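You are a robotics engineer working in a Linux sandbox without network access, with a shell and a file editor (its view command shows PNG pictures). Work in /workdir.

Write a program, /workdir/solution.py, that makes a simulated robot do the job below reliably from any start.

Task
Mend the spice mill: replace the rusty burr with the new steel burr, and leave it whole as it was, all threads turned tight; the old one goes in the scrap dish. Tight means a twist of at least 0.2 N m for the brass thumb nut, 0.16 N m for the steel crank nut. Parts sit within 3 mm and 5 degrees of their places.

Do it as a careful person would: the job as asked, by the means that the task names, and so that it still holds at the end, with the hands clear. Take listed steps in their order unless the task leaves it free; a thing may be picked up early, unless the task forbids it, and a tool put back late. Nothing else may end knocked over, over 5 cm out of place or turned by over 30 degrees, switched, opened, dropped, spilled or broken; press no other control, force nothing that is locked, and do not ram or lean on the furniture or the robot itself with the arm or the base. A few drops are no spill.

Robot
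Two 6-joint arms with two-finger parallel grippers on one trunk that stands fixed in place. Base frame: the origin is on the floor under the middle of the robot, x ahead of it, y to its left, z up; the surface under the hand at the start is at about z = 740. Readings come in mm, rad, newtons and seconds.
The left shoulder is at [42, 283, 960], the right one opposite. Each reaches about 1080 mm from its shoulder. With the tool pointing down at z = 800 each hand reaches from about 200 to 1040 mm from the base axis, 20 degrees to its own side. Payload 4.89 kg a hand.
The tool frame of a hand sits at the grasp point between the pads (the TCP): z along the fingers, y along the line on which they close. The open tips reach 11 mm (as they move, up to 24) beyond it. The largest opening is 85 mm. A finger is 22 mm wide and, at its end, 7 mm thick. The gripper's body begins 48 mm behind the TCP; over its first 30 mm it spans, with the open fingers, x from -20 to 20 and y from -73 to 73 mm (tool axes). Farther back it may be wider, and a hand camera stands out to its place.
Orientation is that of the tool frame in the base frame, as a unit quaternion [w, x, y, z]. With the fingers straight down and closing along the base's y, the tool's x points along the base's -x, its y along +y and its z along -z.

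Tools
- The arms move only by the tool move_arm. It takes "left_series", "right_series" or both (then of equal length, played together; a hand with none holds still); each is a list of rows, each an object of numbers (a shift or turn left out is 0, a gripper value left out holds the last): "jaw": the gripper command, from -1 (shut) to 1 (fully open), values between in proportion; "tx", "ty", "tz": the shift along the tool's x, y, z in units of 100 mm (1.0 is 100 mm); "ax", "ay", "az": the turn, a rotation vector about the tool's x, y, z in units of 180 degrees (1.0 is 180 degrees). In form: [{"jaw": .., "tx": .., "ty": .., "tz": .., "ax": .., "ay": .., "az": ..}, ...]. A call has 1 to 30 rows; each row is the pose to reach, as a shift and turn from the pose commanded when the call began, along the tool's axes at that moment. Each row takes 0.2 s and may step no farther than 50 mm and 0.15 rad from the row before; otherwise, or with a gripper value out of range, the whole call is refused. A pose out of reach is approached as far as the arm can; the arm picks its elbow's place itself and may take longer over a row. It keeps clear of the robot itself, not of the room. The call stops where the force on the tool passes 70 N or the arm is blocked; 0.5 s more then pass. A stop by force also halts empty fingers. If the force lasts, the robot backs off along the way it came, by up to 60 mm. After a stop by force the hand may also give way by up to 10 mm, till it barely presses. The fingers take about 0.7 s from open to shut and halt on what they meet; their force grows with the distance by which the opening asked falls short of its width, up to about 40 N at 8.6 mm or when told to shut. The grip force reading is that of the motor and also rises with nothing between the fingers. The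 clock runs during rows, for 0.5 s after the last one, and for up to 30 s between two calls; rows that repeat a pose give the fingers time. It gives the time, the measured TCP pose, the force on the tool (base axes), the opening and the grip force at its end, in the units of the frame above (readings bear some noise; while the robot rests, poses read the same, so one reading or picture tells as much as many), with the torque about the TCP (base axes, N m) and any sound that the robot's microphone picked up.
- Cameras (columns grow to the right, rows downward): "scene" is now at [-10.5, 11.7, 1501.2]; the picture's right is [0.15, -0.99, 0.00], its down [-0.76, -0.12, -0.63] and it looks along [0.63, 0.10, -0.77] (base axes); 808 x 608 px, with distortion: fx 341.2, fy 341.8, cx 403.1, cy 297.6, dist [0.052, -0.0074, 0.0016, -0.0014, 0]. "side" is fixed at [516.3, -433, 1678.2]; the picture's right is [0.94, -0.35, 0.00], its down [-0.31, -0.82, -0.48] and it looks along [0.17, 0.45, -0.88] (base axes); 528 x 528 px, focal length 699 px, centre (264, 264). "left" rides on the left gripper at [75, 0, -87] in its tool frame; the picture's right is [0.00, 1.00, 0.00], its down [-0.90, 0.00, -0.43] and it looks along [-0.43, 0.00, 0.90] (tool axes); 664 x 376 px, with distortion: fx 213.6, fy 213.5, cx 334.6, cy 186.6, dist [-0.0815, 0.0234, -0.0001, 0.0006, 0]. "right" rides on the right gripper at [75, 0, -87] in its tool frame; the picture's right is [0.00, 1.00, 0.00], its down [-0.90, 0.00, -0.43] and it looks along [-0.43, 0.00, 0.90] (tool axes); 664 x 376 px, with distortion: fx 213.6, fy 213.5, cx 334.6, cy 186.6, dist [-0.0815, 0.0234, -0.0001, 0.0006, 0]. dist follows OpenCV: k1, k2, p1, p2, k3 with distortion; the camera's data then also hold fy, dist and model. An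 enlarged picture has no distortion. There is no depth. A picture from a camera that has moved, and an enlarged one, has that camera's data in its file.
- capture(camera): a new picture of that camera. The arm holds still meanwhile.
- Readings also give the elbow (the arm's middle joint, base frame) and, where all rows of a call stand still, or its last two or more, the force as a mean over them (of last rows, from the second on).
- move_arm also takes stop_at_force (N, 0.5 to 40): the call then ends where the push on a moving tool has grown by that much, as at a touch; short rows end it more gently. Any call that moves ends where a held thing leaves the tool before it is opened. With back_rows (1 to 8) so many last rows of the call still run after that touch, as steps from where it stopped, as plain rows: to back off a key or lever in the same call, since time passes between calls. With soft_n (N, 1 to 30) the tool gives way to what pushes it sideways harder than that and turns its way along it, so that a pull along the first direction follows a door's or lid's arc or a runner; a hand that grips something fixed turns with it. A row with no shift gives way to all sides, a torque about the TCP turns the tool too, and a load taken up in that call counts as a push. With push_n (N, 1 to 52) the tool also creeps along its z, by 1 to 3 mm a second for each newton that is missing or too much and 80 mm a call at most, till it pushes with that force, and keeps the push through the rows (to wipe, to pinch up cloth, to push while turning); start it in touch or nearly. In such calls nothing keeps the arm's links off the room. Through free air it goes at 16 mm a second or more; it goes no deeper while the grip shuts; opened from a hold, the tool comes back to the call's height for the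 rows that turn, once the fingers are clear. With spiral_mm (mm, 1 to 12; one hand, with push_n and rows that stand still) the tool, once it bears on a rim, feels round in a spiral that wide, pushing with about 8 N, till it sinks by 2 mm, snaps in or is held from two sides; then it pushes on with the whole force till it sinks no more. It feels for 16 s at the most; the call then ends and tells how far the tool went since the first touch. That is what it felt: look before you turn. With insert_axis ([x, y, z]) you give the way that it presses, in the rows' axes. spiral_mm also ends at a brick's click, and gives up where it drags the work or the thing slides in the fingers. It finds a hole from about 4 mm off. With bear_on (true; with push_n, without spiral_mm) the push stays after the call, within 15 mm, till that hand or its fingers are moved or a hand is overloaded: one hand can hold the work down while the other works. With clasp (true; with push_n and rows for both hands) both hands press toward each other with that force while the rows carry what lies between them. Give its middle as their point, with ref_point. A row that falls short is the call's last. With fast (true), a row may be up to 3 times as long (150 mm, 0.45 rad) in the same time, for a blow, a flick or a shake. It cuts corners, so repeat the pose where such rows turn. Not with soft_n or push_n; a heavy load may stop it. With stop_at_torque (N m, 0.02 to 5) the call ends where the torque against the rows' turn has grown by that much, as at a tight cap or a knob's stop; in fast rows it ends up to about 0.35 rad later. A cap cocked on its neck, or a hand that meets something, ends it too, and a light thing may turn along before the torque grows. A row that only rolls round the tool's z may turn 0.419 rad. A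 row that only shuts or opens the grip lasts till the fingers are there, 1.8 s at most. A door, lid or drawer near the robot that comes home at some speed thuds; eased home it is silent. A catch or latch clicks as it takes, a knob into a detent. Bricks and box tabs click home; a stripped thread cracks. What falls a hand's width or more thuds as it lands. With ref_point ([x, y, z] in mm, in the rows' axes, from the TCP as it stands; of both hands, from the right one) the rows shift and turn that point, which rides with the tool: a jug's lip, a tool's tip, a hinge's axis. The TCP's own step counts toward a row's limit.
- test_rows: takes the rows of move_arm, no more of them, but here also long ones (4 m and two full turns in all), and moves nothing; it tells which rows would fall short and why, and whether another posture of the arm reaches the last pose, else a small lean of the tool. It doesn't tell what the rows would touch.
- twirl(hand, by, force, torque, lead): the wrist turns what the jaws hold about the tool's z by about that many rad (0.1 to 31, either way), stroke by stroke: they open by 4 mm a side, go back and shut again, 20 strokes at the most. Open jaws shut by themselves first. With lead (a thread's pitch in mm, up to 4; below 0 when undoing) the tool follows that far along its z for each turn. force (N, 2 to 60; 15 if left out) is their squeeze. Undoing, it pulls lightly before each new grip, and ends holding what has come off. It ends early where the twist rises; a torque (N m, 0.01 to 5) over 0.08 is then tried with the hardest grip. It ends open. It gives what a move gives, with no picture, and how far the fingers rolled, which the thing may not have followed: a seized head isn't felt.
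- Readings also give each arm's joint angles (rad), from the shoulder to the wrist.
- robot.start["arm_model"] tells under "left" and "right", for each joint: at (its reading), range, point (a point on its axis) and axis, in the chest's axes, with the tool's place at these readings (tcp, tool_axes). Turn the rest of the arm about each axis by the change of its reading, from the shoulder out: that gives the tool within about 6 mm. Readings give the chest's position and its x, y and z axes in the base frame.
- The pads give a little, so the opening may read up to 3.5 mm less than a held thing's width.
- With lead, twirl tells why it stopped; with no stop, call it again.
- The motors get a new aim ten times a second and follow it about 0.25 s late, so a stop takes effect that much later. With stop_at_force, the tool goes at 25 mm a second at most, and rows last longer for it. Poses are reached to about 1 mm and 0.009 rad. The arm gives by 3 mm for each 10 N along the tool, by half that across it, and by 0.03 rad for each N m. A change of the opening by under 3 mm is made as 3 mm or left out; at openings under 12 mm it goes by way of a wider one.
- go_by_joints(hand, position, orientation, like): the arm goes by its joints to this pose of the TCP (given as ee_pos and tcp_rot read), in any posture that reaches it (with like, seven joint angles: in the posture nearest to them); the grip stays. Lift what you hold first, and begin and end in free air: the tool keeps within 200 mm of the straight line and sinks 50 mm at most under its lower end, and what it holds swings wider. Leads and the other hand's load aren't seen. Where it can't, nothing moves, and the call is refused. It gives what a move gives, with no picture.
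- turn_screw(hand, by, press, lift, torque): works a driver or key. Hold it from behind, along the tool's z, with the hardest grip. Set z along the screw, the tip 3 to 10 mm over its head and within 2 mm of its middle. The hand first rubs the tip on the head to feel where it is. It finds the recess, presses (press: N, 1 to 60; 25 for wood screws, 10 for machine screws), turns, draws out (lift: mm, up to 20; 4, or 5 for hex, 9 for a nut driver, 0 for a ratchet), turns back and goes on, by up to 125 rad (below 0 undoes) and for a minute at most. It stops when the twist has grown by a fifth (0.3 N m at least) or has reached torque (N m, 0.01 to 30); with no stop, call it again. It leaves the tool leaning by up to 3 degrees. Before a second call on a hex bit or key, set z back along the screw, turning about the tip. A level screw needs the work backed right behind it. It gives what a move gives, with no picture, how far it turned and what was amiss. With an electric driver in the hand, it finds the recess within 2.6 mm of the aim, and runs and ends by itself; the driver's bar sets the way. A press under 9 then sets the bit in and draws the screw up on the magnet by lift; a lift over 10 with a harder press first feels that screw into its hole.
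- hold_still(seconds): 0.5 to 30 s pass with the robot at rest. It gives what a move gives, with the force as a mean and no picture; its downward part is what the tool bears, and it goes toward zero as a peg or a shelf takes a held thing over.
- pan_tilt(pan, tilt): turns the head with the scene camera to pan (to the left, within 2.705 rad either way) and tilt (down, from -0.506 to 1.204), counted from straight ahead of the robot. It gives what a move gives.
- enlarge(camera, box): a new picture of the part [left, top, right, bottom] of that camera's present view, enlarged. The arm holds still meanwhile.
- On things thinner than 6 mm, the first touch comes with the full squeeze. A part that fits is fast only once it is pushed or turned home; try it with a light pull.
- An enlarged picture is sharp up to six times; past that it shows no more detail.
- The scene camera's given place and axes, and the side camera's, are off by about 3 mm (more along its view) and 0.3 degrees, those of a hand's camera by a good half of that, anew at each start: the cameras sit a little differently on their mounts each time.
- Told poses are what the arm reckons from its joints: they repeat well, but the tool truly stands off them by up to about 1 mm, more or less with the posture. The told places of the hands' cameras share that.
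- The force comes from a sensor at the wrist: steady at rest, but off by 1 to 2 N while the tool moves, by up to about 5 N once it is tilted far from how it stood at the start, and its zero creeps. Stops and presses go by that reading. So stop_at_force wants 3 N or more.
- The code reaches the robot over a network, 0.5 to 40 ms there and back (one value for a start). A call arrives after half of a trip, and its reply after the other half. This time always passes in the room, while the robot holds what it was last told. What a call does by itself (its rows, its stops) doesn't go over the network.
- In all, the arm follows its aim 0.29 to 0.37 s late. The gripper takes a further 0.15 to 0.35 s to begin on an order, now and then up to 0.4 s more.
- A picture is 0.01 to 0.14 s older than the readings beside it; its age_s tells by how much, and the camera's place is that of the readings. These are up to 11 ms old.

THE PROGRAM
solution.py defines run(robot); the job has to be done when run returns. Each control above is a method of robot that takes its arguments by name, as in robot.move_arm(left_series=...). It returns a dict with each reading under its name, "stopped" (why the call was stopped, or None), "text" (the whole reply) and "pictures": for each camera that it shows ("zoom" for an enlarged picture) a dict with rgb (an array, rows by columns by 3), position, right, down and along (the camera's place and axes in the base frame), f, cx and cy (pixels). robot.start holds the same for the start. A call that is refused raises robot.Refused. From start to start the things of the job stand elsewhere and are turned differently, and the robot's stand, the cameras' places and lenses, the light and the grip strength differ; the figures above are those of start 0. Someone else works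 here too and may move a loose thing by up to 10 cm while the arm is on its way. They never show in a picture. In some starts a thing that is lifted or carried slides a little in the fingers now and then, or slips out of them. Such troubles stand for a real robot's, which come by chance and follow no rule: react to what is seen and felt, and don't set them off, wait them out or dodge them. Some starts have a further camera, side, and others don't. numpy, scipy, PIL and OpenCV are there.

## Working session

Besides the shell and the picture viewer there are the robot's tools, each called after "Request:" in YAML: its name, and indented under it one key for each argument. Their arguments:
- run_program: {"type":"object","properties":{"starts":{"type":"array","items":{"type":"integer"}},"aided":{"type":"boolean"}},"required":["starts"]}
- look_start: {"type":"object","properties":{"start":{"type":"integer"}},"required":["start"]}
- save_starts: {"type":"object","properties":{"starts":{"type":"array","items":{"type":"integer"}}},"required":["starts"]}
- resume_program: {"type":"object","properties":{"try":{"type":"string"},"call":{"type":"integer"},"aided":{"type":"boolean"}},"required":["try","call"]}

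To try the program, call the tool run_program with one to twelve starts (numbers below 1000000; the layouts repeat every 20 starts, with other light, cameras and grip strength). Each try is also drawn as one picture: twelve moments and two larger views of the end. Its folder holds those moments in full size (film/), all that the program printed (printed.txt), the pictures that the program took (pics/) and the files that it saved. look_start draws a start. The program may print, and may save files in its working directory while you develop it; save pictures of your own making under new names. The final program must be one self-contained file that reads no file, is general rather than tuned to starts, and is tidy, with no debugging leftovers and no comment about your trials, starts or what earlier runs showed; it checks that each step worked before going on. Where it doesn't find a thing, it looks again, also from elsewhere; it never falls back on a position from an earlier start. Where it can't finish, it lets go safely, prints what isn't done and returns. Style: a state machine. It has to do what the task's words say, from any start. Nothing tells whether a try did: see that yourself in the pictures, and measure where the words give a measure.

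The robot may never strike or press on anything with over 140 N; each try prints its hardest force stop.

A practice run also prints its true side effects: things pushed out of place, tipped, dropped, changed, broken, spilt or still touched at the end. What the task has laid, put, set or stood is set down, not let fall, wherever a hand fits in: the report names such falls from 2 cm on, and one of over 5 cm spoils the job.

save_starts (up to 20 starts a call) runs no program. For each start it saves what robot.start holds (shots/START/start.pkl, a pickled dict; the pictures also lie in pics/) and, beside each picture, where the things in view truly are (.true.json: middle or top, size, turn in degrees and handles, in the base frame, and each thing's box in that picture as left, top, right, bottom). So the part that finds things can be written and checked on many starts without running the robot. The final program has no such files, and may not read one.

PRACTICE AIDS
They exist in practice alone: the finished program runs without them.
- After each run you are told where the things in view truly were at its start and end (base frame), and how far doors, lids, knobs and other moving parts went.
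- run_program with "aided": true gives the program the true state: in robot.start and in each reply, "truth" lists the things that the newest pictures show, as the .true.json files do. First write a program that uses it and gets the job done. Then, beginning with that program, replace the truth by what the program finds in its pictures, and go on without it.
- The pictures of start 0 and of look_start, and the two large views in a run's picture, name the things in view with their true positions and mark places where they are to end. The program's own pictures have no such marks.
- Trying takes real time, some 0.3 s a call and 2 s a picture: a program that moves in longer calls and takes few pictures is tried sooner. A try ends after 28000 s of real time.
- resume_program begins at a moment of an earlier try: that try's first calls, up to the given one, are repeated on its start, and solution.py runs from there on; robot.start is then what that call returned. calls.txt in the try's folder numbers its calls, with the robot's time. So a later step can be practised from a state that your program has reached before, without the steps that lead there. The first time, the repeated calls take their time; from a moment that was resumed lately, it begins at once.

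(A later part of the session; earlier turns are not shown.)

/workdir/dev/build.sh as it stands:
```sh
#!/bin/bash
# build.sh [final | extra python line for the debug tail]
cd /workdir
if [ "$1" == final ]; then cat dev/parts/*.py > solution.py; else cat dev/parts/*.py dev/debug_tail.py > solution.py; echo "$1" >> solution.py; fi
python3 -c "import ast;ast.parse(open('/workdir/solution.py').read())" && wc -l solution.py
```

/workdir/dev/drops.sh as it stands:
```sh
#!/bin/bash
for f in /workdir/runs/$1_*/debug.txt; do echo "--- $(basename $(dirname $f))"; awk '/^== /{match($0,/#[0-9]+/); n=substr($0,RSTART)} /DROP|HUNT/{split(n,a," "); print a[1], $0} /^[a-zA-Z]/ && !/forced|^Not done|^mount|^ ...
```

```bash
cd /workdir && cat dev/t22.py | head -30; (timeout 500 python3 dev/t22.py 0 3 6 > /tmp/b0.txt 2>&1 & timeout 500 python3 dev/t22.py 11 14 17 > /tmp/b1.txt 2>&1; wait); cat /tmp/b0.txt /tmp/b1.txt | cut -c1-200
```

```text
exec(open('/workdir/dev/lib.py').read())
_s=search
def search(solids,*a,**k):
    ms=_s(solids,*a,**k); sups.append(round(ms[0].support,2) if ms else None); return ms
for n in map(int,sys.argv[1:]):
    sups=[]; t0=time.time()
    st=pickle.load(open(f'shots/{n}/start.pkl','rb')); job=Job(FakeRobot(st)); views=next(job.overviews()); job.read_overview(views); w=job.world; t=truth(n)
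    print(n,'mill',(w.mill[:2,3]-t['wooden spice mill']['centre'][:2]).round(),'crank %.0f'%math.degrees(wrap(yaw_of(w.seat_of(w.crank))-R(t['mill crank']['yaw']))),'dish',None if w.dish is None else (w.dish[:2,3]-t['spice scrap']['top'][:2]).round(),'board',None if w.board is None else (w.board[:2,3]-(t['spare part board']['centre'][:2] if 'spare part board' in t else 0)).round(), 'leaflet',None if w.leaflet is None else w.leaflet[:2,3].round(),sups,'%.0fs'%(time.time()-t0),flush=True)
0 mill [-0.  2.] crank -2 dish [-0.  1.] board [-1.  0.] leaflet [894.   6.] [np.float64(0.53), np.float64(0.53), np.float64(0.49), np.float64(0.55)] 56s
3 mill [1. 0.] crank -1 dish [ 1. -0.] board [-1. -0.] leaflet [900. 190.] [np.float64(0.48), np.float64(0.75), np.float64(0.54), np.float64(0.6)] 57s
6 mill [-0.  2.] crank 4 dish [ 2. -0.] board [0. 3.] leaflet [840. 152.] [np.float64(0.46), np.float64(0.72), np.float64(0.59), np.float64(0.51)] 57s
11 mill [-1.  0.] crank -0 dish [-0. -1.] board [624. 313.] leaflet [854.  -1.] [np.float64(0.53), np.float64(0.59), np.float64(0.54), np.float64(0.6)] 57s
14 mill [ 0. -1.] crank 3 dish [0. 0.] board [527. 301.] leaflet [787. -42.] [np.float64(0.52), np.float64(0.72), np.float64(0.6), np.float64(0.58)] 65s
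17 mill [ 1. -0.] crank -2 dish [0. 3.] board [-2. -4.] leaflet [833.  24.] [np.float64(0.49), np.float64(0.71), np.float64(0.5), np.float64(0.41)] 60s
```

```bash
cd /workdir && dev/build.sh "_DROP={'*':0.5,'crank':0.7,'steel crank nut':0.7,'table':0.3,'early':0.75,'seed':3}"
```

```text
2146 solution.py
```

Request:
run_program:
  starts: [2,3,4,5,6,7,8,9,14,16,17,18]
  aided: true

```text
start 2: the program ran to its end; ended at 1141 s after 479 calls; force stops 0; side effects: none; picture: runs/027_start2/film.png
truly, at the start (base frame, mm): wooden spice mill middle [382.0, 7.0, 836.0], turned -103.0 degrees; steel burr middle [548.0, 340.0, 786.0], turned -117.0 degrees; copper hopper middle [382.0, 7.0, 873.0], turned -58.0 degrees; mill crank middle [349.0, -14.0, 925.0], turned -148.0 degrees; brass thumb nut middle [339.0, 76.0, 853.0], turned -103.0 degrees; brass thumb nut middle [426.0, -63.0, 853.0], turned -103.0 degrees; steel crank nut middle [382.0, 7.0, 927.0], turned -103.0 degrees; rusty burr middle [382.0, 7.0, 880.0], turned -148.0 degrees; spice scrap top [574.0, -188.0, 744.0], turned -90.0 degrees; spare part board middle [534.0, 289.0, 750.0], turned -101.0 degrees; spice mill leaflet middle [772.0, 54.0, 873.0], turned -91.0 degrees; scrap dish middle [574.0, -188.0, 752.0], turned -90.0 degrees
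truly, at the end (base frame, mm): wooden spice mill middle [382.0, 7.0, 836.0], turned -103.0 degrees; steel burr middle [548.0, 340.0, 786.0], turned -117.0 degrees; copper hopper middle [382.0, 7.0, 873.0], turned -58.0 degrees; mill crank middle [416.0, -39.0, 864.0], turned 8.0 degrees; brass thumb nut middle [339.0, 76.0, 853.0], turned -103.0 degrees; brass thumb nut middle [426.0, -63.0, 853.0], turned -103.0 degrees; steel crank nut middle [580.0, 76.0, 747.0], turned -154.0 degrees; rusty burr middle [383.0, 7.0, 880.0], turned 32.0 degrees; spice scrap top [574.0, -188.0, 744.0], turned -90.0 degrees; striped t-shirt middle [624.0, 626.0, 771.0], its own corners (two of the hem, then the upper outer ends) [[658.0, 598.0, 742.0], [600.0, 609.0, 741.0], [538.0, 594.0, 741.0], [672.0, 663.0, 741.0]], the middle of its top edge [560.0, 645.0, 759.0], 20% lying open
truly, parts that move: spice mill drawer slides from 0 (shut) to 70 (open) mm: 0 at the start, 0 to 0 on the way, 0 at the end
#49 steel crank nut: forced drop
#89 crank: forced drop
#241 crank: the crank can't be found
#362 crank: the crank can't be found
#477 crank: the crank can't be found
#479 Stopped: the crank can't be found
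#479 Not done: crank set aside
#479 Not done: brass thumb nut set aside
#479 Not done: brass thumb nut set aside
#479 Not done: hopper set aside
#479 Not done: rusty burr put in the scrap dish
#479 Not done: steel burr fitted to the mill
#479 Not done: hopper fitted to the mill
#479 Not done: brass thumb nut fitted to the mill
#479 Not done: brass thumb nut fitted to the mill
#479 Not done: crank fitted to the mill
#479 Not done: steel crank nut fitted to the mill
#479 END real 2410s sim 1141s

start 3: the program ran to its end; ended at 937 s after 349 calls; force stops 0; side effects: spice hopper was dropped, not set down; spice top nut was dropped, not set down; spice burr worn was dropped, not set down; spice crank was dropped, not set down; picture: runs/027_start3/film.png
truly, at the start (base frame, mm): wooden spice mill middle [620.0, 241.0, 836.0], turned -67.0 degrees; steel burr middle [668.0, 515.0, 786.0], turned 79.0 degrees; copper hopper middle [620.0, 241.0, 873.0], turned -22.0 degrees; mill crank middle [606.0, 205.0, 925.0], turned -112.0 degrees; brass thumb nut middle [544.0, 272.0, 853.0], turned -67.0 degrees; brass thumb nut middle [696.0, 211.0, 853.0], turned -67.0 degrees; steel crank nut middle [620.0, 241.0, 927.0], turned -67.0 degrees; rusty burr middle [620.0, 241.0, 880.0], turned -112.0 degrees; spice scrap top [641.0, 27.0, 744.0], turned -116.0 degrees; spice mill drawer middle [598.0, 232.0, 774.0], slid to 0.0 (shut 0.0, open 70.0); spare part board middle [668.0, 466.0, 750.0], turned -81.0 degrees
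truly, at the end (base frame, mm): wooden spice mill middle [620.0, 242.0, 836.0], turned -68.0 degrees; steel burr middle [668.0, 515.0, 786.0], turned 79.0 degrees; copper hopper middle [835.0, 540.0, 771.0], turned -35.0 degrees; mill crank middle [559.0, 413.0, 748.0], turned -101.0 degrees; brass thumb nut middle [489.0, 74.0, 748.0], turned -120.0 degrees; brass thumb nut middle [490.0, 510.0, 748.0], turned -104.0 degrees; steel crank nut middle [493.0, 405.0, 747.0], turned -43.0 degrees; rusty burr middle [492.0, -24.0, 753.0], turned 126.0 degrees; spice scrap top [650.0, 31.0, 744.0], turned -114.0 degrees
truly, parts that move: spice mill drawer slides from 0 (shut) to 70 (open) mm: 0 at the start, 0 to 0 on the way, 0 at the end
#48 steel crank nut: forced drop
#89 crank: forced drop
#161 brass thumb nut: forced drop
#200 hopper: forced drop
#239 rusty burr: forced drop
#265 rusty burr: forced drop
#309 rusty burr: it slipped out of the fingers
#349 Stopped: it slipped out of the fingers
#349 Not done: rusty burr put in the scrap dish
#349 Not done: steel burr fitted to the mill
#349 Not done: hopper fitted to the mill
#349 Not done: brass thumb nut fitted to the mill
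#349 Not done: brass thumb nut fitted to the mill
#349 Not done: crank fitted to the mill
#349 Not done: steel crank nut fitted to the mill
#349 END real 2051s sim 937s

start 4: the program ran to its end; ended at 1068 s after 480 calls; force stops 0; side effects: none; picture: runs/027_start4/film.png
truly, at the start (base frame, mm): wooden spice mill middle [512.0, 100.0, 836.0], turned -102.0 degrees; steel burr middle [679.0, 407.0, 786.0], turned 111.0 degrees; copper hopper middle [512.0, 100.0, 873.0], turned -57.0 degrees; mill crank middle [479.0, 78.0, 925.0], turned -147.0 degrees; brass thumb nut middle [467.0, 168.0, 853.0], turned -102.0 degrees; brass thumb nut middle [557.0, 31.0, 853.0], turned -102.0 degrees; steel crank nut middle [512.0, 100.0, 927.0], turned -102.0 degrees; rusty burr middle [512.0, 100.0, 880.0], turned -147.0 degrees; spice scrap top [722.0, -65.0, 744.0], turned -61.0 degrees; spice mill drawer middle [488.0, 105.0, 774.0], slid to 0.0 (shut 0.0, open 70.0); scrap dish middle [722.0, -65.0, 752.0], turned -61.0 degrees
truly, at the end (base frame, mm): wooden spice mill middle [512.0, 100.0, 836.0], turned -102.0 degrees; steel burr middle [679.0, 407.0, 786.0], turned 111.0 degrees; copper hopper middle [512.0, 100.0, 873.0], turned -57.0 degrees; mill crank middle [531.0, 69.0, 858.0], turned 36.0 degrees; brass thumb nut middle [467.0, 169.0, 853.0], turned -102.0 degrees; brass thumb nut middle [557.0, 31.0, 853.0], turned -102.0 degrees; steel crank nut middle [715.0, 149.0, 747.0], turned 175.0 degrees; rusty burr middle [512.0, 100.0, 880.0], turned 33.0 degrees; spice scrap top [722.0, -65.0, 744.0], turned -61.0 degrees
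truly, parts that move: spice mill drawer slides from 0 (shut) to 70 (open) mm: 0 at the start, 0 to 0 on the way, 0 at the end
#65 crank: forced drop
#217 crank: the crank can't be found
#355 crank: the crank can't be found
#478 crank: the crank can't be found
#480 Stopped: the crank can't be found
#480 Not done: crank set aside
#480 Not done: brass thumb nut set aside
#480 Not done: brass thumb nut set aside
#480 Not done: hopper set aside
#480 Not done: rusty burr put in the scrap dish
#480 Not done: steel burr fitted to the mill
#480 Not done: hopper fitted to the mill
#480 Not done: brass thumb nut fitted to the mill
#480 Not done: brass thumb nut fitted to the mill
#480 Not done: crank fitted to the mill
#480 Not done: steel crank nut fitted to the mill
#480 END real 2336s sim 1068s

start 5: the program ran to its end; ended at 979 s after 411 calls; force stops 0; side effects: none; picture: runs/027_start5/film.png
truly, at the start (base frame, mm): wooden spice mill middle [531.0, 49.0, 836.0], turned -66.0 degrees; steel burr middle [686.0, 282.0, 782.0], turned -130.0 degrees; copper hopper middle [531.0, 49.0, 873.0], turned -21.0 degrees; mill crank middle [517.0, 13.0, 925.0], turned -111.0 degrees; brass thumb nut middle [454.0, 79.0, 853.0], turned -66.0 degrees; brass thumb nut middle [607.0, 20.0, 853.0], turned -66.0 degrees; steel crank nut middle [531.0, 49.0, 927.0], turned -66.0 degrees; rusty burr middle [531.0, 49.0, 880.0], turned -111.0 degrees; spice scrap top [649.0, -164.0, 744.0], turned -125.0 degrees; spare part board middle [687.0, 358.0, 750.0], turned -103.0 degrees; striped t-shirt middle [724.0, 626.0, 771.0], its own corners (two of the hem, then the upper outer ends) [[758.0, 598.0, 742.0], [700.0, 609.0, 741.0], [638.0, 594.0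, 741.0], [772.0, 663.0, 741.0]], the middle of its top edge [660.0, 645.0, 759.0], 20% lying open; scrap dish middle [649.0, -164.0, 752.0], turned -125.0 degrees
truly, at the end (base frame, mm): wooden spice mill middle [532.0, 48.0, 836.0], turned -66.0 degrees; steel burr middle [532.0, 48.0, 880.0], turned 160.0 degrees; copper hopper middle [531.0, 48.0, 873.0], turned -20.0 degrees; mill crank middle [519.0, 12.0, 925.0], turned -110.0 degrees; brass thumb nut middle [455.0, 77.0, 853.0], turned 104.0 degrees; brass thumb nut middle [608.0, 19.0, 853.0], turned -105.0 degrees; steel crank nut middle [532.0, 48.0, 927.0], turned -65.0 degrees; rusty burr middle [649.0, -170.0, 782.0], turned -46.0 degrees; spice scrap top [649.0, -164.0, 744.0], turned -125.0 degrees
truly, parts that move: spice mill drawer slides from 0 (shut) to 70 (open) mm: 0 at the start, 0 to 0 on the way, 0 at the end
#49 steel crank nut: forced drop
#117 brass thumb nut: forced drop
#336 crank: forced drop
#411 The mill is mended.
#411 END real 1438s sim 979s

start 6: the program ran to its end; ended at 875 s after 364 calls; force stops 0; side effects: none; picture: runs/027_start6/film.png
truly, at the start (base frame, mm): wooden spice mill middle [434.0, 55.0, 836.0], turned -124.0 degrees; steel burr middle [707.0, 353.0, 753.0], turned -100.0 degrees; copper hopper middle [434.0, 55.0, 873.0], turned -79.0 degrees; mill crank middle [396.0, 47.0, 925.0], turned -169.0 degrees; brass thumb nut middle [418.0, 135.0, 853.0], turned -124.0 degrees; brass thumb nut middle [450.0, -26.0, 853.0], turned -124.0 degrees; steel crank nut middle [434.0, 55.0, 927.0], turned -124.0 degrees; rusty burr middle [434.0, 55.0, 880.0], turned -169.0 degrees; spice scrap top [600.0, -157.0, 744.0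], turned -68.0 degrees; spare part board middle [599.0, 405.0, 750.0], turned -94.0 degrees; scrap dish middle [600.0, -157.0, 752.0], turned -68.0 degrees; spice mill leaflet middle [843.0, 150.0, 873.0], turned -95.0 degrees
truly, at the end (base frame, mm): wooden spice mill middle [433.0, 56.0, 836.0], turned -124.0 degrees; steel burr middle [433.0, 56.0, 880.0], turned 101.0 degrees; copper hopper middle [433.0, 56.0, 873.0], turned -79.0 degrees; mill crank middle [395.0, 49.0, 925.0], turned -168.0 degrees; brass thumb nut middle [417.0, 137.0, 853.0], turned -136.0 degrees; brass thumb nut middle [450.0, -24.0, 853.0], turned 180.0 degrees; steel crank nut middle [433.0, 56.0, 927.0], turned 110.0 degrees; rusty burr middle [602.0, -157.0, 782.0], turned -11.0 degrees; spice scrap top [600.0, -157.0, 744.0], turned -68.0 degrees; striped t-shirt middle [674.0, 676.0, 771.0], its own corners (two of the hem, then the upper outer ends) [[708.0, 648.0, 742.0], [650.0, 659.0, 741.0], [588.0, 644.0, 741.0], [722.0, 713.0, 741.0]], the middle of its top edge [610.0, 695.0, 759.0], 20% lying open
truly, parts that move: spice mill drawer slides from 0 (shut) to 70 (open) mm: 0 at the start, 0 to 0 on the way, 0 at the end
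#50 steel crank nut: forced drop
#364 The mill is mended.
#364 END real 1214s sim 874s

start 7: the program ran to its end; ended at 2143 s after 918 calls; force stops 0; side effects: none; picture: runs/027_start7/film.png
truly, at the start (base frame, mm): wooden spice mill middle [477.0, 116.0, 836.0], turned -151.0 degrees; steel burr middle [681.0, 408.0, 786.0], turned -46.0 degrees; copper hopper middle [477.0, 116.0, 873.0], turned -106.0 degrees; mill crank middle [440.0, 127.0, 925.0], turned 164.0 degrees; brass thumb nut middle [500.0, 195.0, 853.0], turned -151.0 degrees; brass thumb nut middle [454.0, 37.0, 853.0], turned -151.0 degrees; steel crank nut middle [477.0, 116.0, 927.0], turned -151.0 degrees; rusty burr middle [477.0, 116.0, 880.0], turned 164.0 degrees; spice scrap top [683.0, -100.0, 744.0], turned -86.0 degrees; spare part board middle [640.0, 427.0, 750.0], turned -102.0 degrees; striped t-shirt middle [724.0, 726.0, 771.0], its own corners (two of the hem, then the upper outer ends) [[758.0, 698.0, 742.0], [700.0, 709.0, 741.0], [638.0, 694.0, 741.0], [772.0, 763.0, 741.0]], the middle of its top edge [660.0, 745.0, 759.0], 20% lying open
truly, at the end (base frame, mm): wooden spice mill middle [476.0, 117.0, 836.0], turned -152.0 degrees; steel burr middle [681.0, 408.0, 786.0], turned -46.0 degrees; copper hopper middle [462.0, 376.0, 771.0], turned -78.0 degrees; mill crank middle [504.0, -137.0, 758.0], turned 102.0 degrees; brass thumb nut middle [670.0, 44.0, 748.0], turned -175.0 degrees; brass thumb nut middle [655.0, 226.0, 748.0], turned -154.0 degrees; steel crank nut middle [491.0, 104.0, 864.0], turned 32.0 degrees; rusty burr middle [476.0, 117.0, 880.0], turned 75.0 degrees; spice scrap top [683.0, -100.0, 744.0],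 turned -86.0 degrees
truly, parts that move: spice mill drawer slides from 0 (shut) to 70 (open) mm: 0 at the start, 0 to 0 on the way, 0 at the end
#49 steel crank nut: forced drop
#233 steel crank nut: the steel crank nut can't be found
#312 hopper: forced drop
#536 steel crank nut: the steel crank nut can't be found
#726 steel crank nut: the steel crank nut can't be found
#916 steel crank nut: the steel crank nut can't be found
#918 Stopped: the steel crank nut can't be found
#918 Not done: steel crank nut set aside
#918 Not done: rusty burr put in the scrap dish
#918 Not done: steel burr fitted to the mill
#918 Not done: hopper fitted to the mill
#918 Not done: brass thumb nut fitted to the mill
#918 Not done: brass thumb nut fitted to the mill
#918 Not done: crank fitted to the mill
#918 Not done: steel crank nut fitted to the mill
#918 END real 3303s sim 2143s

start 8: the program ran to its end; ended at 1173 s after 459 calls; force stops 0; side effects: none; picture: runs/027_start8/film.png
truly, at the start (base frame, mm): wooden spice mill middle [601.0, 231.0, 836.0], turned -98.0 degrees; steel burr middle [544.0, 519.0, 778.0], turned -140.0 degrees; copper hopper middle [601.0, 231.0, 873.0], turned -53.0 degrees; mill crank middle [570.0, 208.0, 925.0], turned -143.0 degrees; brass thumb nut middle [551.0, 297.0, 853.0], turned -98.0 degrees; brass thumb nut middle [651.0, 166.0, 853.0], turned -98.0 degrees; steel crank nut middle [601.0, 231.0, 927.0], turned -98.0 degrees; rusty burr middle [601.0, 231.0, 880.0], turned -143.0 degrees; spice scrap top [638.0, -32.0, 744.0], turned -99.0 degrees; spare part board middle [602.0, 409.0, 750.0], turned -74.0 degrees; spice mill drawer middle [577.0, 235.0, 774.0], slid to 0.0 (shut 0.0, open 70.0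)
truly, at the end (base frame, mm): wooden spice mill middle [601.0, 233.0, 836.0], turned -97.0 degrees; steel burr middle [601.0, 234.0, 880.0], turned 128.0 degrees; copper hopper middle [601.0, 233.0, 873.0], turned -53.0 degrees; mill crank middle [570.0, 210.0, 925.0], turned -143.0 degrees; brass thumb nut middle [551.0, 298.0, 853.0], turned 138.0 degrees; brass thumb nut middle [651.0, 168.0, 853.0], turned 147.0 degrees; steel crank nut middle [601.0, 233.0, 927.0], turned 176.0 degrees; rusty burr middle [636.0, -28.0, 782.0], turned -42.0 degrees; spice scrap top [638.0, -32.0, 744.0], turned -99.0 degrees
truly, parts that move: spice mill drawer slides from 0 (shut) to 70 (open) mm: 0 at the start, 0 to 0 on the way, 0 at the end
#48 steel crank nut: forced drop
#82 crank: forced drop
#108 crank: it slipped out of the fingers
#203 rusty burr: forced drop
#263 steel burr: forced drop
#459 The mill is mended.
#459 END real 2003s sim 1173s

start 9: the program ran to its end; ended at 1902 s after 814 calls; force stops 0; side effects: spice nut was dropped, not set down; spice crank was dropped, not set down; spice top nut was dropped, not set down; picture: runs/027_start9/film.png
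truly, at the start (base frame, mm): wooden spice mill middle [432.0, 5.0, 836.0], turned -116.0 degrees; steel burr middle [608.0, 369.0, 778.0], turned -11.0 degrees; copper hopper middle [432.0, 5.0, 873.0], turned -71.0 degrees; mill crank middle [396.0, -8.0, 925.0], turned -161.0 degrees; brass thumb nut middle [406.0, 83.0, 853.0], turned -116.0 degrees; brass thumb nut middle [459.0, -72.0, 853.0], turned -116.0 degrees; steel crank nut middle [432.0, 5.0, 927.0], turned -116.0 degrees; rusty burr middle [432.0, 5.0, 880.0], turned -161.0 degrees; spice scrap top [558.0, -203.0, 744.0], turned -93.0 degrees; scrap dish middle [558.0, -203.0, 752.0], turned -93.0 degrees; spare part board middle [574.0, 233.0, 750.0], turned -55.0 degrees
truly, at the end (base frame, mm): wooden spice mill middle [434.0, 7.0, 836.0], turned -117.0 degrees; steel burr middle [434.0, 8.0, 880.0], turned 109.0 degrees; copper hopper middle [434.0, 7.0, 873.0], turned -72.0 degrees; mill crank middle [397.0, -4.0, 927.0], turned -161.0 degrees; brass thumb nut middle [408.0, 85.0, 853.0], turned 97.0 degrees; brass thumb nut middle [460.0, -70.0, 853.0], turned 161.0 degrees; steel crank nut middle [413.0, 224.0, 747.0], turned 53.0 degrees; rusty burr middle [557.0, -208.0, 782.0], turned 31.0 degrees; spice scrap top [559.0, -211.0, 744.0], turned -95.0 degrees; striped t-shirt middle [624.0, 626.0, 771.0], its own corners (two of the hem, then the upper outer ends) [[658.0, 598.0, 742.0], [600.0, 609.0, 741.0], [538.0, 594.0, 741.0], [672.0, 663.0, 741.0]], the middle of its top edge [560.0, 645.0, 759.0], 20% lying open
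truly, parts that move: spice mill drawer slides from 0 (shut) to 70 (open) mm: 0 at the start, 0 to 0 on the way, 0 at the end
#49 steel crank nut: forced drop
#113 crank: forced drop
#164 brass thumb nut: forced drop
#335 brass thumb nut: forced drop
#599 crank: forced drop
#637 crank: it can't be brought to its seat in this grasp
#700 steel crank nut: forced drop
#764 steel crank nut: forced drop
#814 Stopped: forced drop
#814 Not done: steel crank nut fitted to the mill
#814 END real 2919s sim 1902s

start 14: the program ran to its end; ended at 1857 s after 750 calls; force stops 0; side effects: none; picture: runs/027_start14/film.png
truly, at the start (base frame, mm): wooden spice mill middle [362.0, 219.0, 836.0], turned -83.0 degrees; steel burr middle [558.0, 327.0, 786.0], turned -30.0 degrees; copper hopper middle [362.0, 219.0, 873.0], turned -38.0 degrees; mill crank middle [339.0, 188.0, 925.0], turned -128.0 degrees; brass thumb nut middle [298.0, 269.0, 853.0], turned -83.0 degrees; brass thumb nut middle [427.0, 169.0, 853.0], turned -83.0 degrees; steel crank nut middle [362.0, 219.0, 927.0], turned -83.0 degrees; rusty burr middle [362.0, 219.0, 880.0], turned -128.0 degrees; spice scrap top [550.0, -209.0, 744.0], turned -64.0 degrees; striped t-shirt middle [624.0, 626.0, 771.0], its own corners (two of the hem, then the upper outer ends) [[658.0, 598.0, 742.0], [600.0, 609.0, 741.0], [538.0, 594.0, 741.0], [672.0, 663.0, 741.0]], the middle of its top edge [560.0, 645.0, 759.0], 20% lying open; scrap dish middle [550.0, -209.0, 752.0], turned -64.0 degrees; spice mill leaflet middle [793.0, -41.0, 873.0], turned -91.0 degrees
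truly, at the end (base frame, mm): wooden spice mill middle [362.0, 220.0, 836.0], turned -83.0 degrees; steel burr middle [558.0, 327.0, 786.0], turned -30.0 degrees; copper hopper middle [595.0, -30.0, 771.0], turned -78.0 degrees; mill crank middle [444.0, -16.0, 758.0], turned -123.0 degrees; brass thumb nut middle [95.0, 131.0, 54.0], turned -111.0 degrees; brass thumb nut middle [534.0, 75.0, 748.0], turned -122.0 degrees; steel crank nut middle [564.0, 165.0, 747.0], turned 178.0 degrees; rusty burr middle [362.0, 220.0, 880.0], turned -38.0 degrees; spice scrap top [550.0, -209.0, 744.0], turned -64.0 degrees; striped t-shirt middle [624.0, 626.0, 771.0], its own corners (two of the hem, then the upper outer ends) [[658.0, 598.0, 742.0], [600.0, 609.0, 741.0], [538.0, 594.0, 741.0], [672.0, 663.0, 741.0]], the middle of its top edge [560.0, 645.0, 759.0], 20% lying open
truly, parts that move: spice mill drawer slides from 0 (shut) to 70 (open) mm: 0 at the start, 0 to 0 on the way, 0 at the end
#92 brass thumb nut: forced drop
#259 brass thumb nut: the brass thumb nut can't be found
#297 hopper: forced drop
#438 brass thumb nut: the brass thumb nut can't be found
#610 brass thumb nut: the brass thumb nut can't be found
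#748 brass thumb nut: the brass thumb nut can't be found
#750 Stopped: the brass thumb nut can't be found
#750 Not done: brass thumb nut set aside
#750 Not done: rusty burr put in the scrap dish
#750 Not done: steel burr fitted to the mill
#750 Not done: hopper fitted to the mill
#750 Not done: brass thumb nut fitted to the mill
#750 Not done: brass thumb nut fitted to the mill
#750 Not done: crank fitted to the mill
#750 Not done: steel crank nut fitted to the mill
#750 END real 3321s sim 1857s

start 16: the program ran to its end; ended at 1365 s after 563 calls; force stops 0; side effects: spice crank on the floor; picture: runs/027_start16/film.png
truly, at the start (base frame, mm): wooden spice mill middle [514.0, -48.0, 836.0], turned -71.0 degrees; steel burr middle [614.0, 252.0, 782.0], turned -55.0 degrees; copper hopper middle [514.0, -48.0, 873.0], turned -26.0 degrees; mill crank middle [497.0, -83.0, 925.0], turned -116.0 degrees; brass thumb nut middle [440.0, -13.0, 853.0], turned -71.0 degrees; brass thumb nut middle [588.0, -84.0, 853.0], turned -71.0 degrees; steel crank nut middle [514.0, -48.0, 927.0], turned -71.0 degrees; rusty burr middle [514.0, -48.0, 880.0], turned -116.0 degrees; spice scrap top [648.0, -257.0, 744.0], turned -86.0 degrees; spice mill drawer middle [491.0, -56.0, 774.0], slid to 0.0 (shut 0.0, open 70.0); spare part board middle [667.0, 308.0, 750.0], turned -118.0 degrees; spice mill leaflet middle [874.0, 1.0, 873.0], turned -96.0 degrees; scrap dish middle [648.0, -257.0, 752.0], turned -86.0 degrees
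truly, at the end (base frame, mm): wooden spice mill middle [514.0, -48.0, 836.0], turned -71.0 degrees; steel burr middle [614.0, 252.0, 782.0], turned -55.0 degrees; copper hopper middle [514.0, -48.0, 873.0], turned -26.0 degrees; mill crank middle [-96.0, 453.0, 18.0], turned 161.0 degrees; brass thumb nut middle [440.0, -13.0, 853.0], turned -71.0 degrees; brass thumb nut middle [588.0, -84.0, 853.0], turned -71.0 degrees; steel crank nut middle [700.0, 46.0, 747.0], turned -34.0 degrees; rusty burr middle [513.0, -48.0, 880.0], turned -25.0 degrees; spice scrap top [648.0, -257.0, 744.0], turned -86.0 degrees
truly, parts that move: spice mill drawer slides from 0 (shut) to 70 (open) mm: 0 at the start, 0 to 0 on the way, 0 at the end
#49 steel crank nut: forced drop
#90 crank: forced drop
#243 crank: the crank can't be found
#409 crank: the crank can't be found
#561 crank: the crank can't be found
#563 Stopped: the crank can't be found
#563 Not done: crank set aside
#563 Not done: brass thumb nut set aside
#563 Not done: brass thumb nut set aside
#563 Not done: hopper set aside
#563 Not done: rusty burr put in the scrap dish
#563 Not done: steel burr fitted to the mill
#563 Not done: hopper fitted to the mill
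#563 Not done: brass thumb nut fitted to the mill
#563 Not done: brass thumb nut fitted to the mill
#563 Not done: crank fitted to the mill
#563 Not done: steel crank nut fitted to the mill
#563 END real 2699s sim 1365s

start 17: the program ran to its end; ended at 1010 s after 395 calls; force stops 0; side effects: spice burr worn was dropped, not set down; picture: runs/027_start17/film.png
truly, at the start (base frame, mm): wooden spice mill middle [425.0, 87.0, 836.0], turned -84.0 degrees; steel burr middle [610.0, 375.0, 786.0], turned -76.0 degrees; copper hopper middle [425.0, 87.0, 873.0], turned -39.0 degrees; mill crank middle [401.0, 56.0, 925.0], turned -129.0 degrees; brass thumb nut middle [361.0, 138.0, 853.0], turned -84.0 degrees; brass thumb nut middle [489.0, 35.0, 853.0], turned -84.0 degrees; steel crank nut middle [425.0, 87.0, 927.0], turned -84.0 degrees; rusty burr middle [425.0, 87.0, 880.0], turned -129.0 degrees; spice scrap top [584.0, -130.0, 744.0], turned -121.0 degrees; spare part board middle [572.0, 343.0, 750.0], turned -124.0 degrees; spice mill drawer middle [401.0, 84.0, 774.0], slid to 0.0 (shut 0.0, open 70.0); scrap dish middle [584.0, -130.0, 752.0], turned -121.0 degrees
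truly, at the end (base frame, mm): wooden spice mill middle [425.0, 84.0, 836.0], turned -85.0 degrees; steel burr middle [425.0, 84.0, 880.0], turned 142.0 degrees; copper hopper middle [425.0, 84.0, 873.0], turned -40.0 degrees; mill crank middle [401.0, 53.0, 925.0], turned -128.0 degrees; brass thumb nut middle [362.0, 137.0, 853.0], turned -154.0 degrees; brass thumb nut middle [488.0, 32.0, 853.0], turned 169.0 degrees; steel crank nut middle [425.0, 84.0, 927.0], turned -157.0 degrees; rusty burr middle [584.0, -127.0, 782.0], turned 49.0 degrees; spice scrap top [584.0, -130.0, 744.0], turned -121.0 degrees; striped t-shirt middle [674.0, 676.0, 771.0], its own corners (two of the hem, then the upper outer ends) [[708.0, 648.0, 742.0], [650.0, 659.0, 741.0], [588.0, 644.0, 741.0], [722.0, 713.0, 741.0]], the middle of its top edge [610.0, 695.0, 759.0], 20% lying open
truly, parts that move: spice mill drawer slides from 0 (shut) to 70 (open) mm: 0 at the start, 0 to 0 on the way, 0 at the end
#66 crank: forced drop
#186 rusty burr: forced drop
#395 The mill is mended.
#395 END real 1503s sim 1010s

start 18: the program ran to its end; ended at 1249 s after 495 calls; force stops 1, the hardest at 70 N; side effects: none; picture: runs/027_start18/film.png
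truly, at the start (base frame, mm): wooden spice mill middle [484.0, 88.0, 836.0], turned -76.0 degrees; steel burr middle [553.0, 266.0, 786.0], turned -178.0 degrees; copper hopper middle [484.0, 88.0, 873.0], turned -31.0 degrees; mill crank middle [464.0, 54.0, 925.0], turned -121.0 degrees; brass thumb nut middle [413.0, 130.0, 853.0], turned -76.0 degrees; brass thumb nut middle [555.0, 46.0, 853.0], turned -76.0 degrees; steel crank nut middle [484.0, 88.0, 927.0], turned -76.0 degrees; rusty burr middle [484.0, 88.0, 880.0], turned -121.0 degrees; spice scrap top [533.0, -148.0, 744.0], turned -102.0 degrees; spare part board middle [554.0, 302.0, 750.0], turned -99.0 degrees; spice mill drawer middle [461.0, 82.0, 774.0], slid to 0.0 (shut 0.0, open 70.0); scrap dish middle [533.0, -148.0, 752.0], turned -102.0 degrees
truly, at the end (base frame, mm): wooden spice mill middle [483.0, 88.0, 836.0], turned -76.0 degrees; steel burr middle [482.0, 88.0, 880.0], turned -31.0 degrees; copper hopper middle [482.0, 87.0, 873.0], turned -32.0 degrees; mill crank middle [462.0, 55.0, 925.0], turned -121.0 degrees; brass thumb nut middle [412.0, 130.0, 853.0], turned -160.0 degrees; brass thumb nut middle [553.0, 45.0, 853.0], turned -176.0 degrees; steel crank nut middle [483.0, 88.0, 927.0], turned -91.0 degrees; rusty burr middle [533.0, -149.0, 782.0], turned 46.0 degrees; spice scrap top [533.0, -148.0, 744.0], turned -102.0 degrees; striped t-shirt middle [624.0, 626.0, 771.0], its own corners (two of the hem, then the upper outer ends) [[658.0, 598.0, 742.0], [600.0, 609.0, 741.0], [538.0, 594.0, 741.0], [672.0, 663.0, 741.0]], the middle of its top edge [560.0, 645.0, 759.0], 20% lying open
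truly, parts that move: spice mill drawer slides from 0 (shut) to 70 (open) mm: 0 at the start, 0 to 0 on the way, 0 at the end
#49 steel crank nut: forced drop
#74 crank: forced drop
#226 hopper: forced drop
#266 brass thumb nut: forced drop
#401 crank: forced drop
#495 The mill is mended.
#495 END real 2135s sim 1249s
```

```bash
cd /workdir && dev/drops.sh 027 190
```

```text
--- 027_start14
drop 38 982.2 #94 HUNT brass nut 382s None middle None mill [362 220] TRUE [(95, 131, 54, 'y-111 t180'), (426, 169, 853, 'y-83 t0')]
 ! brass nut: the brass thumb nut can't be found
drop 104 1019.0 #299 HUNT hopper 8s on mill middle [361 220 873] mill [361 220] TRUE [(362, 220, 873, 'y-38 t0')]
#322 HUNT brass nut 322s None middle None mill [361 220] TRUE [(95, 131, 54, 'y-111 t180'), (534, 75, 748, 'y-122 t0')]
 ! brass nut: the brass thumb nut can't be found
#440 HUNT brass nut 417s None middle None mill [362 220] TRUE [(95, 131, 54, 'y-111 t180'), (534, 75, 748, 'y-122 t0')]
 ! brass nut: the brass thumb nut can't be found
#612 HUNT brass nut 308s None middle None mill [362 220] TRUE [(95, 131, 54, 'y-111 t180'), (534, 75, 748, 'y-122 t0')]
 ! brass nut: the brass thumb nut can't be found
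 ! Stopped: the brass nut can't be found
--- 027_start16
drop 60 983.3 #51 HUNT steel nut 33s (557.2 -1.2 842.7 y0.0 t0.0) middle [557 -1 850] mill [513 -48] TRUE [(558, -1, 849, 'y-91 t0')]
drop 55 864.4 #92 HUNT crank 333s None middle None mill [513 -48] TRUE [(-96, 453, 18, 'y161 t0')]
 ! crank: the crank can't be found
#245 HUNT crank 408s None middle None mill [513 -48] TRUE [(-96, 453, 18, 'y161 t0')]
 ! crank: the crank can't be found
#411 HUNT crank 344s None middle None mill [513 -48] TRUE [(-96, 453, 18, 'y161 t0')]
 ! crank: the crank can't be found
 ! Stopped: the crank can't be found
--- 027_start17
drop 71 974.8 #68 HUNT crank 91s (519.5 483.5 755.4 y-113.3 t74.6) middle [510 442 757] mill [426 85] TRUE [(519, 442, 756, 'y-114 t75')]
drop 27 935.6 #188 HUNT rusty burr 40s (584.0 -127.9 743.8 y48.3 t0.0) middle [ 584 -128 782] mill [426 84] TRUE [(583, -127, 782, 'y48 t0')]
 ! The mill is mended.
--- 027_start18
drop 156 982.9 #51 HUNT steel nut 26s (487.7 228.1 740.0 y0.0 t0.0) middle [488 228 747] mill [483 89] TRUE [(489, 227, 747, 'y-126 t0')]
drop 36 974.1 #76 HUNT crank 51s (605.4 81.4 754.9 y71.5 t164.5) middle [617 120 758] mill [483 89] TRUE [(620, 121, 748, 'y72 t164')]
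#198 HUNT hopper 56s (401.7 519.0 740.0 y31.5 t0.0) middle [402 519 771] mill [482 90] TRUE [(403, 518, 771, 'y-58 t0')]
drop 37 949.8 #228 HUNT hopper 43s (415.2 526.7 740.0 y35.3 t0.0) middle [415 527 771] mill [482 90] TRUE [(416, 526, 771, 'y-54 t0')]
drop 73 904.6 #268 HUNT brass nut 29s (474.2 -117.7 740.0 y30.8 t0.0) middle [ 474 -118 748] mill [483 89] TRUE [(415, 285, 748, 'y-108 t0'), (475, -119, 748, 'y-151 t0')]
#366 HUNT crank 5s (377.5 276.0 754.9 y79.5 t164.2) middle [384 316 759] mill [483 88] TRUE [(386, 317, 748, 'y80 t164')]
#385 HUNT crank 6s (421.9 296.9 754.9 y169.6 t73.8) middle [386 320 756] mill [483 88] TRUE [(388, 320, 756, 'y170 t75')]
drop 22 818.3 #403 HUNT crank 29s (424.1 296.6 755.3 y172.9 t73.4) middle [387 318 757] mill [483 88] TRUE [(389, 318, 756, 'y173 t75')]
 ! The mill is mended.
--- 027_start2
drop 47 983.2 #51 HUNT steel nut 33s (465.1 33.2 841.9 y180.0 t0.0) middle [465 33 849] mill [382 6] TRUE [(465, 34, 849, 'y-143 t0')]
drop 81 973.7 #91 HUNT crank 311s None middle None mill [382 7] TRUE [(416, -39, 864, 'y8 t6')]
 ! crank: the crank can't be found
#243 HUNT crank 278s None middle None mill [382 7] TRUE [(416, -39, 864, 'y8 t6')]
 ! crank: the crank can't be found
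#364 HUNT crank 267s None middle None mill [382 7] TRUE [(416, -39, 864, 'y8 t6')]
 ! crank: the crank can't be found
 ! Stopped: the crank can't be found
--- 027_start3
drop 30 983.3 #50 HUNT steel nut 33s (576.7 287.3 841.8 y-150.7 t0.0) middle [577 287 849] mill [619 242] TRUE [(578, 287, 849, 'y-71 t0')]
drop 73 973.8 #91 HUNT crank 43s (566.6 455.0 754.2 y-101.4 t164.6) middle [560 415 758] mill [620 242] TRUE [(559, 413, 748, 'y-101 t164')]
drop 50 957.1 #163 HUNT brass nut 6s on mill middle [695 211 858] mill [619 243] TRUE [(489, 74, 748, 'y-120 t0'), (695, 211, 859, 'y-10 t0')]
drop 41 1019.4 #202 HUNT hopper 45s (648.7 279.4 846.3 y-114.5 t8.3) middle [649 280 876] mill [619 243] TRUE [(653, 282, 878, 'y-25 t8')]
drop 218 1017.0 #241 HUNT rusty burr 44s (666.6 29.1 761.7 y-68.2 t77.4) middle [686 55 765] mill [619 243] TRUE [(691, 58, 770, 'y113 t77')]
drop 42 863.7 #267 HUNT rusty burr 41s (697.7 71.7 785.1 y-19.7 t119.2) middle [710 97 771] mill [619 243] TRUE [(716, 100, 766, 'y-80 t119')]
#294 HUNT rusty burr 6s (492.1 -64.5 759.1 y15.1 t98.2) middle [490 -29 759] mill [619 243] TRUE [(485, -27, 753, 'y-6 t97')]
 ! rusty burr: it slipped out of the fingers
#311 HUNT rusty burr 43s (533.7 13.2 759.2 y-33.7 t97.9) middle [552 40 759] mill [619 243] TRUE [(558, 44, 753, 'y146 t97')]
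#336 HUNT rusty burr 5s (459.3 -44.6 759.4 y-54.0 t98.1) middle [488 -29 759] mill [619 243] TRUE [(492, -24, 753, 'y126 t97')]
 ! Stopped: it slipped out of the fingers
--- 027_start4
drop 83 974.5 #67 HUNT crank 299s None middle None mill [512 100] TRUE [(531, 69, 858, 'y36 t75')]
 ! crank: the crank can't be found
#219 HUNT crank 286s None middle None mill [512 100] TRUE [(531, 69, 858, 'y36 t75')]
 ! crank: the crank can't be found
#357 HUNT crank 261s None middle None mill [512 100] TRUE [(531, 69, 858, 'y36 t75')]
 ! crank: the crank can't be found
 ! Stopped: the crank can't be found
--- 027_start5
drop 75 983.2 #51 HUNT steel nut 31s (558.5 125.6 841.7 y-149.7 t0.0) middle [558 126 849] mill [532 48] TRUE [(557, 126, 849, 'y-110 t0')]
drop 38 982.0 #119 HUNT brass nut 33s (490.3 99.4 857.9 y0.0 t178.6) middle [490 100 850] mill [532 48] TRUE [(489, 100, 850, 'y-104 t180'), (607, 20, 853, 'y-66 t0')]
#145 HUNT brass nut 6s (687.8 186.1 753.4 y103.8 t91.0) middle [686 194 753] mill [532 48] TRUE [(685, 194, 753, 'y-167 t90'), (607, 20, 853, 'y-66 t0')]
drop 111 980.5 #338 HUNT crank 22s (387.3 348.0 740.0 y24.1 t0.0) middle [422 363 758] mill [533 48] TRUE [(422, 364, 758, 'y24 t0')]
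 ! The mill is mended.
--- 027_start6
drop 171 982.5 #52 HUNT steel nut 27s (609.1 84.9 740.0 y-148.6 t0.0) middle [609 85 747] mill [434 56] TRUE [(609, 84, 747, 'y156 t0')]
#180 HUNT steel burr 5s (444.6 381.3 758.8 y-169.4 t98.0) middle [445 345 759] mill [434 56] TRUE [(450, 342, 753, 'y-169 t97')]
 ! The mill is mended.
--- 027_start7
drop 38 983.4 #51 HUNT steel nut 411s None middle None mill [478 117] TRUE [(494, 107, 864, 'y20 t108')]
 ! steel nut: the steel crank nut can't be found
drop 69 1018.9 #314 HUNT hopper 9s (476.2 115.8 854.2 y-15.8 t3.5) middle [476 116 883] mill [475 117] TRUE [(477, 117, 885, 'y-105 t4')]
#336 HUNT steel nut 471s None middle None mill [475 117] TRUE [(491, 104, 864, 'y32 t108')]
 ! steel nut: the steel crank nut can't be found
#538 HUNT steel nut 447s None middle None mill [475 117] TRUE [(491, 104, 864, 'y32 t108')]
 ! steel nut: the steel crank nut can't be found
#728 HUNT steel nut 381s None middle None mill [475 117] TRUE [(491, 104, 864, 'y32 t108')]
 ! steel nut: the steel crank nut can't be found
 ! Stopped: the steel nut can't be found
--- 027_start8
drop 25 1008.5 #50 HUNT steel nut 7s on mill middle [602 231 934] mill [602 231] TRUE [(601, 231, 934, 'y-105 t0')]
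drop 36 974.5 #84 HUNT crank 32s (610.0 218.1 929.4 y-51.3 t56.9) middle [628 189 902] mill [602 232] TRUE [(630, 188, 907, 'y-51 t57')]
 ! crank: it slipped out of the fingers
#110 HUNT crank 32s (388.7 426.6 755.8 y-57.7 t90.6) middle [403 386 756] mill [602 232] TRUE [(394, 384, 754, 'y-57 t90')]
drop 44 1015.5 #205 HUNT rusty burr 45s (608.0 180.9 841.6 y30.3 t0.0) middle [608 181 880] mill [602 232] TRUE [(608, 181, 880, 'y-60 t0')]
#235 HUNT steel burr 53s (466.3 508.1 740.0 y38.5 t0.0) middle [466 508 778] mill [602 232] TRUE [(465, 507, 778, 'y-140 t0')]
drop 37 947.6 #265 HUNT steel burr 43s (466.2 509.2 740.0 y128.4 t0.0) middle [466 509 778] mill [602 232] TRUE [(465, 508, 778, 'y-141 t0')]
 ! The mill is mended.
--- 027_start9
drop 30 983.4 #51 HUNT steel nut 100s (598.7 238.5 748.2 y89.9 t0.0) middle [599 238 755] mill [434 6] TRUE [(597, 238, 755, 'y75 t0')]
drop 32 973.4 #115 HUNT crank 51s (579.6 3.3 755.0 y-15.4 t90.4) middle [613 -24 755] mill [434 6] TRUE [(611, -25, 754, 'y-15 t90')]
drop 9 906.9 #166 HUNT brass nut 353s (405.9 87.8 852.8 y-1.3 t6.7) middle [405 89 861] mill [433 6] TRUE [(405, 86, 862, 'y-68 t25'), (459, -72, 853, 'y-116 t0')]
drop 79 908.1 #337 HUNT brass nut 130s (599.1 120.1 752.9 y40.8 t91.9) middle [594 112 753] mill [433 6] TRUE [(594, 112, 753, 'y150 t90'), (458, -71, 853, 'y-117 t0')]
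#531 HUNT brass nut 6s (394.4 -192.5 753.4 y14.4 t90.1) middle [ 403 -191 753] mill [435 8] TRUE [(401, -192, 753, 'y-79 t90'), (461, -71, 853, 'y161 t0')]
drop 65 893.0 #601 HUNT crank 62s (603.2 65.2 740.0 y-147.2 t0.0) middle [571 45 758] mill [435 8] TRUE [(570, 44, 758, 'y-148 t0')]
 ! crank: it can't be brought to its seat in this grasp
drop 37 906.1 #702 HUNT steel nut 26s (648.9 134.2 754.0 y-0.0 t179.4) middle [649 134 747] mill [435 8] TRUE [(647, 133, 747, 'y-99 t180')]
#730 HUNT steel nut 6s (403.4 -201.1 753.3 y-75.3 t89.9) middle [ 401 -194 753] mill [435 8] TRUE [(400, -195, 754, 'y14 t90')]
#749 HUNT steel nut 6s (631.6 86.1 753.1 y150.6 t90.3) middle [625 91 753] mill [435 8] TRUE [(624, 89, 754, 'y56 t90')]
drop 87 807.3 #766 HUNT steel nut 26s (532.2 130.8 753.7 y-180.0 t179.3) middle [532 131 747] mill [435 8] TRUE [(531, 130, 747, 'y-170 t180')]
#791 HUNT steel nut 6s (409.9 221.3 752.7 y127.8 t89.9) middle [416 227 753] mill [435 8] TRUE [(414, 225, 754, 'y128 t90')]
```

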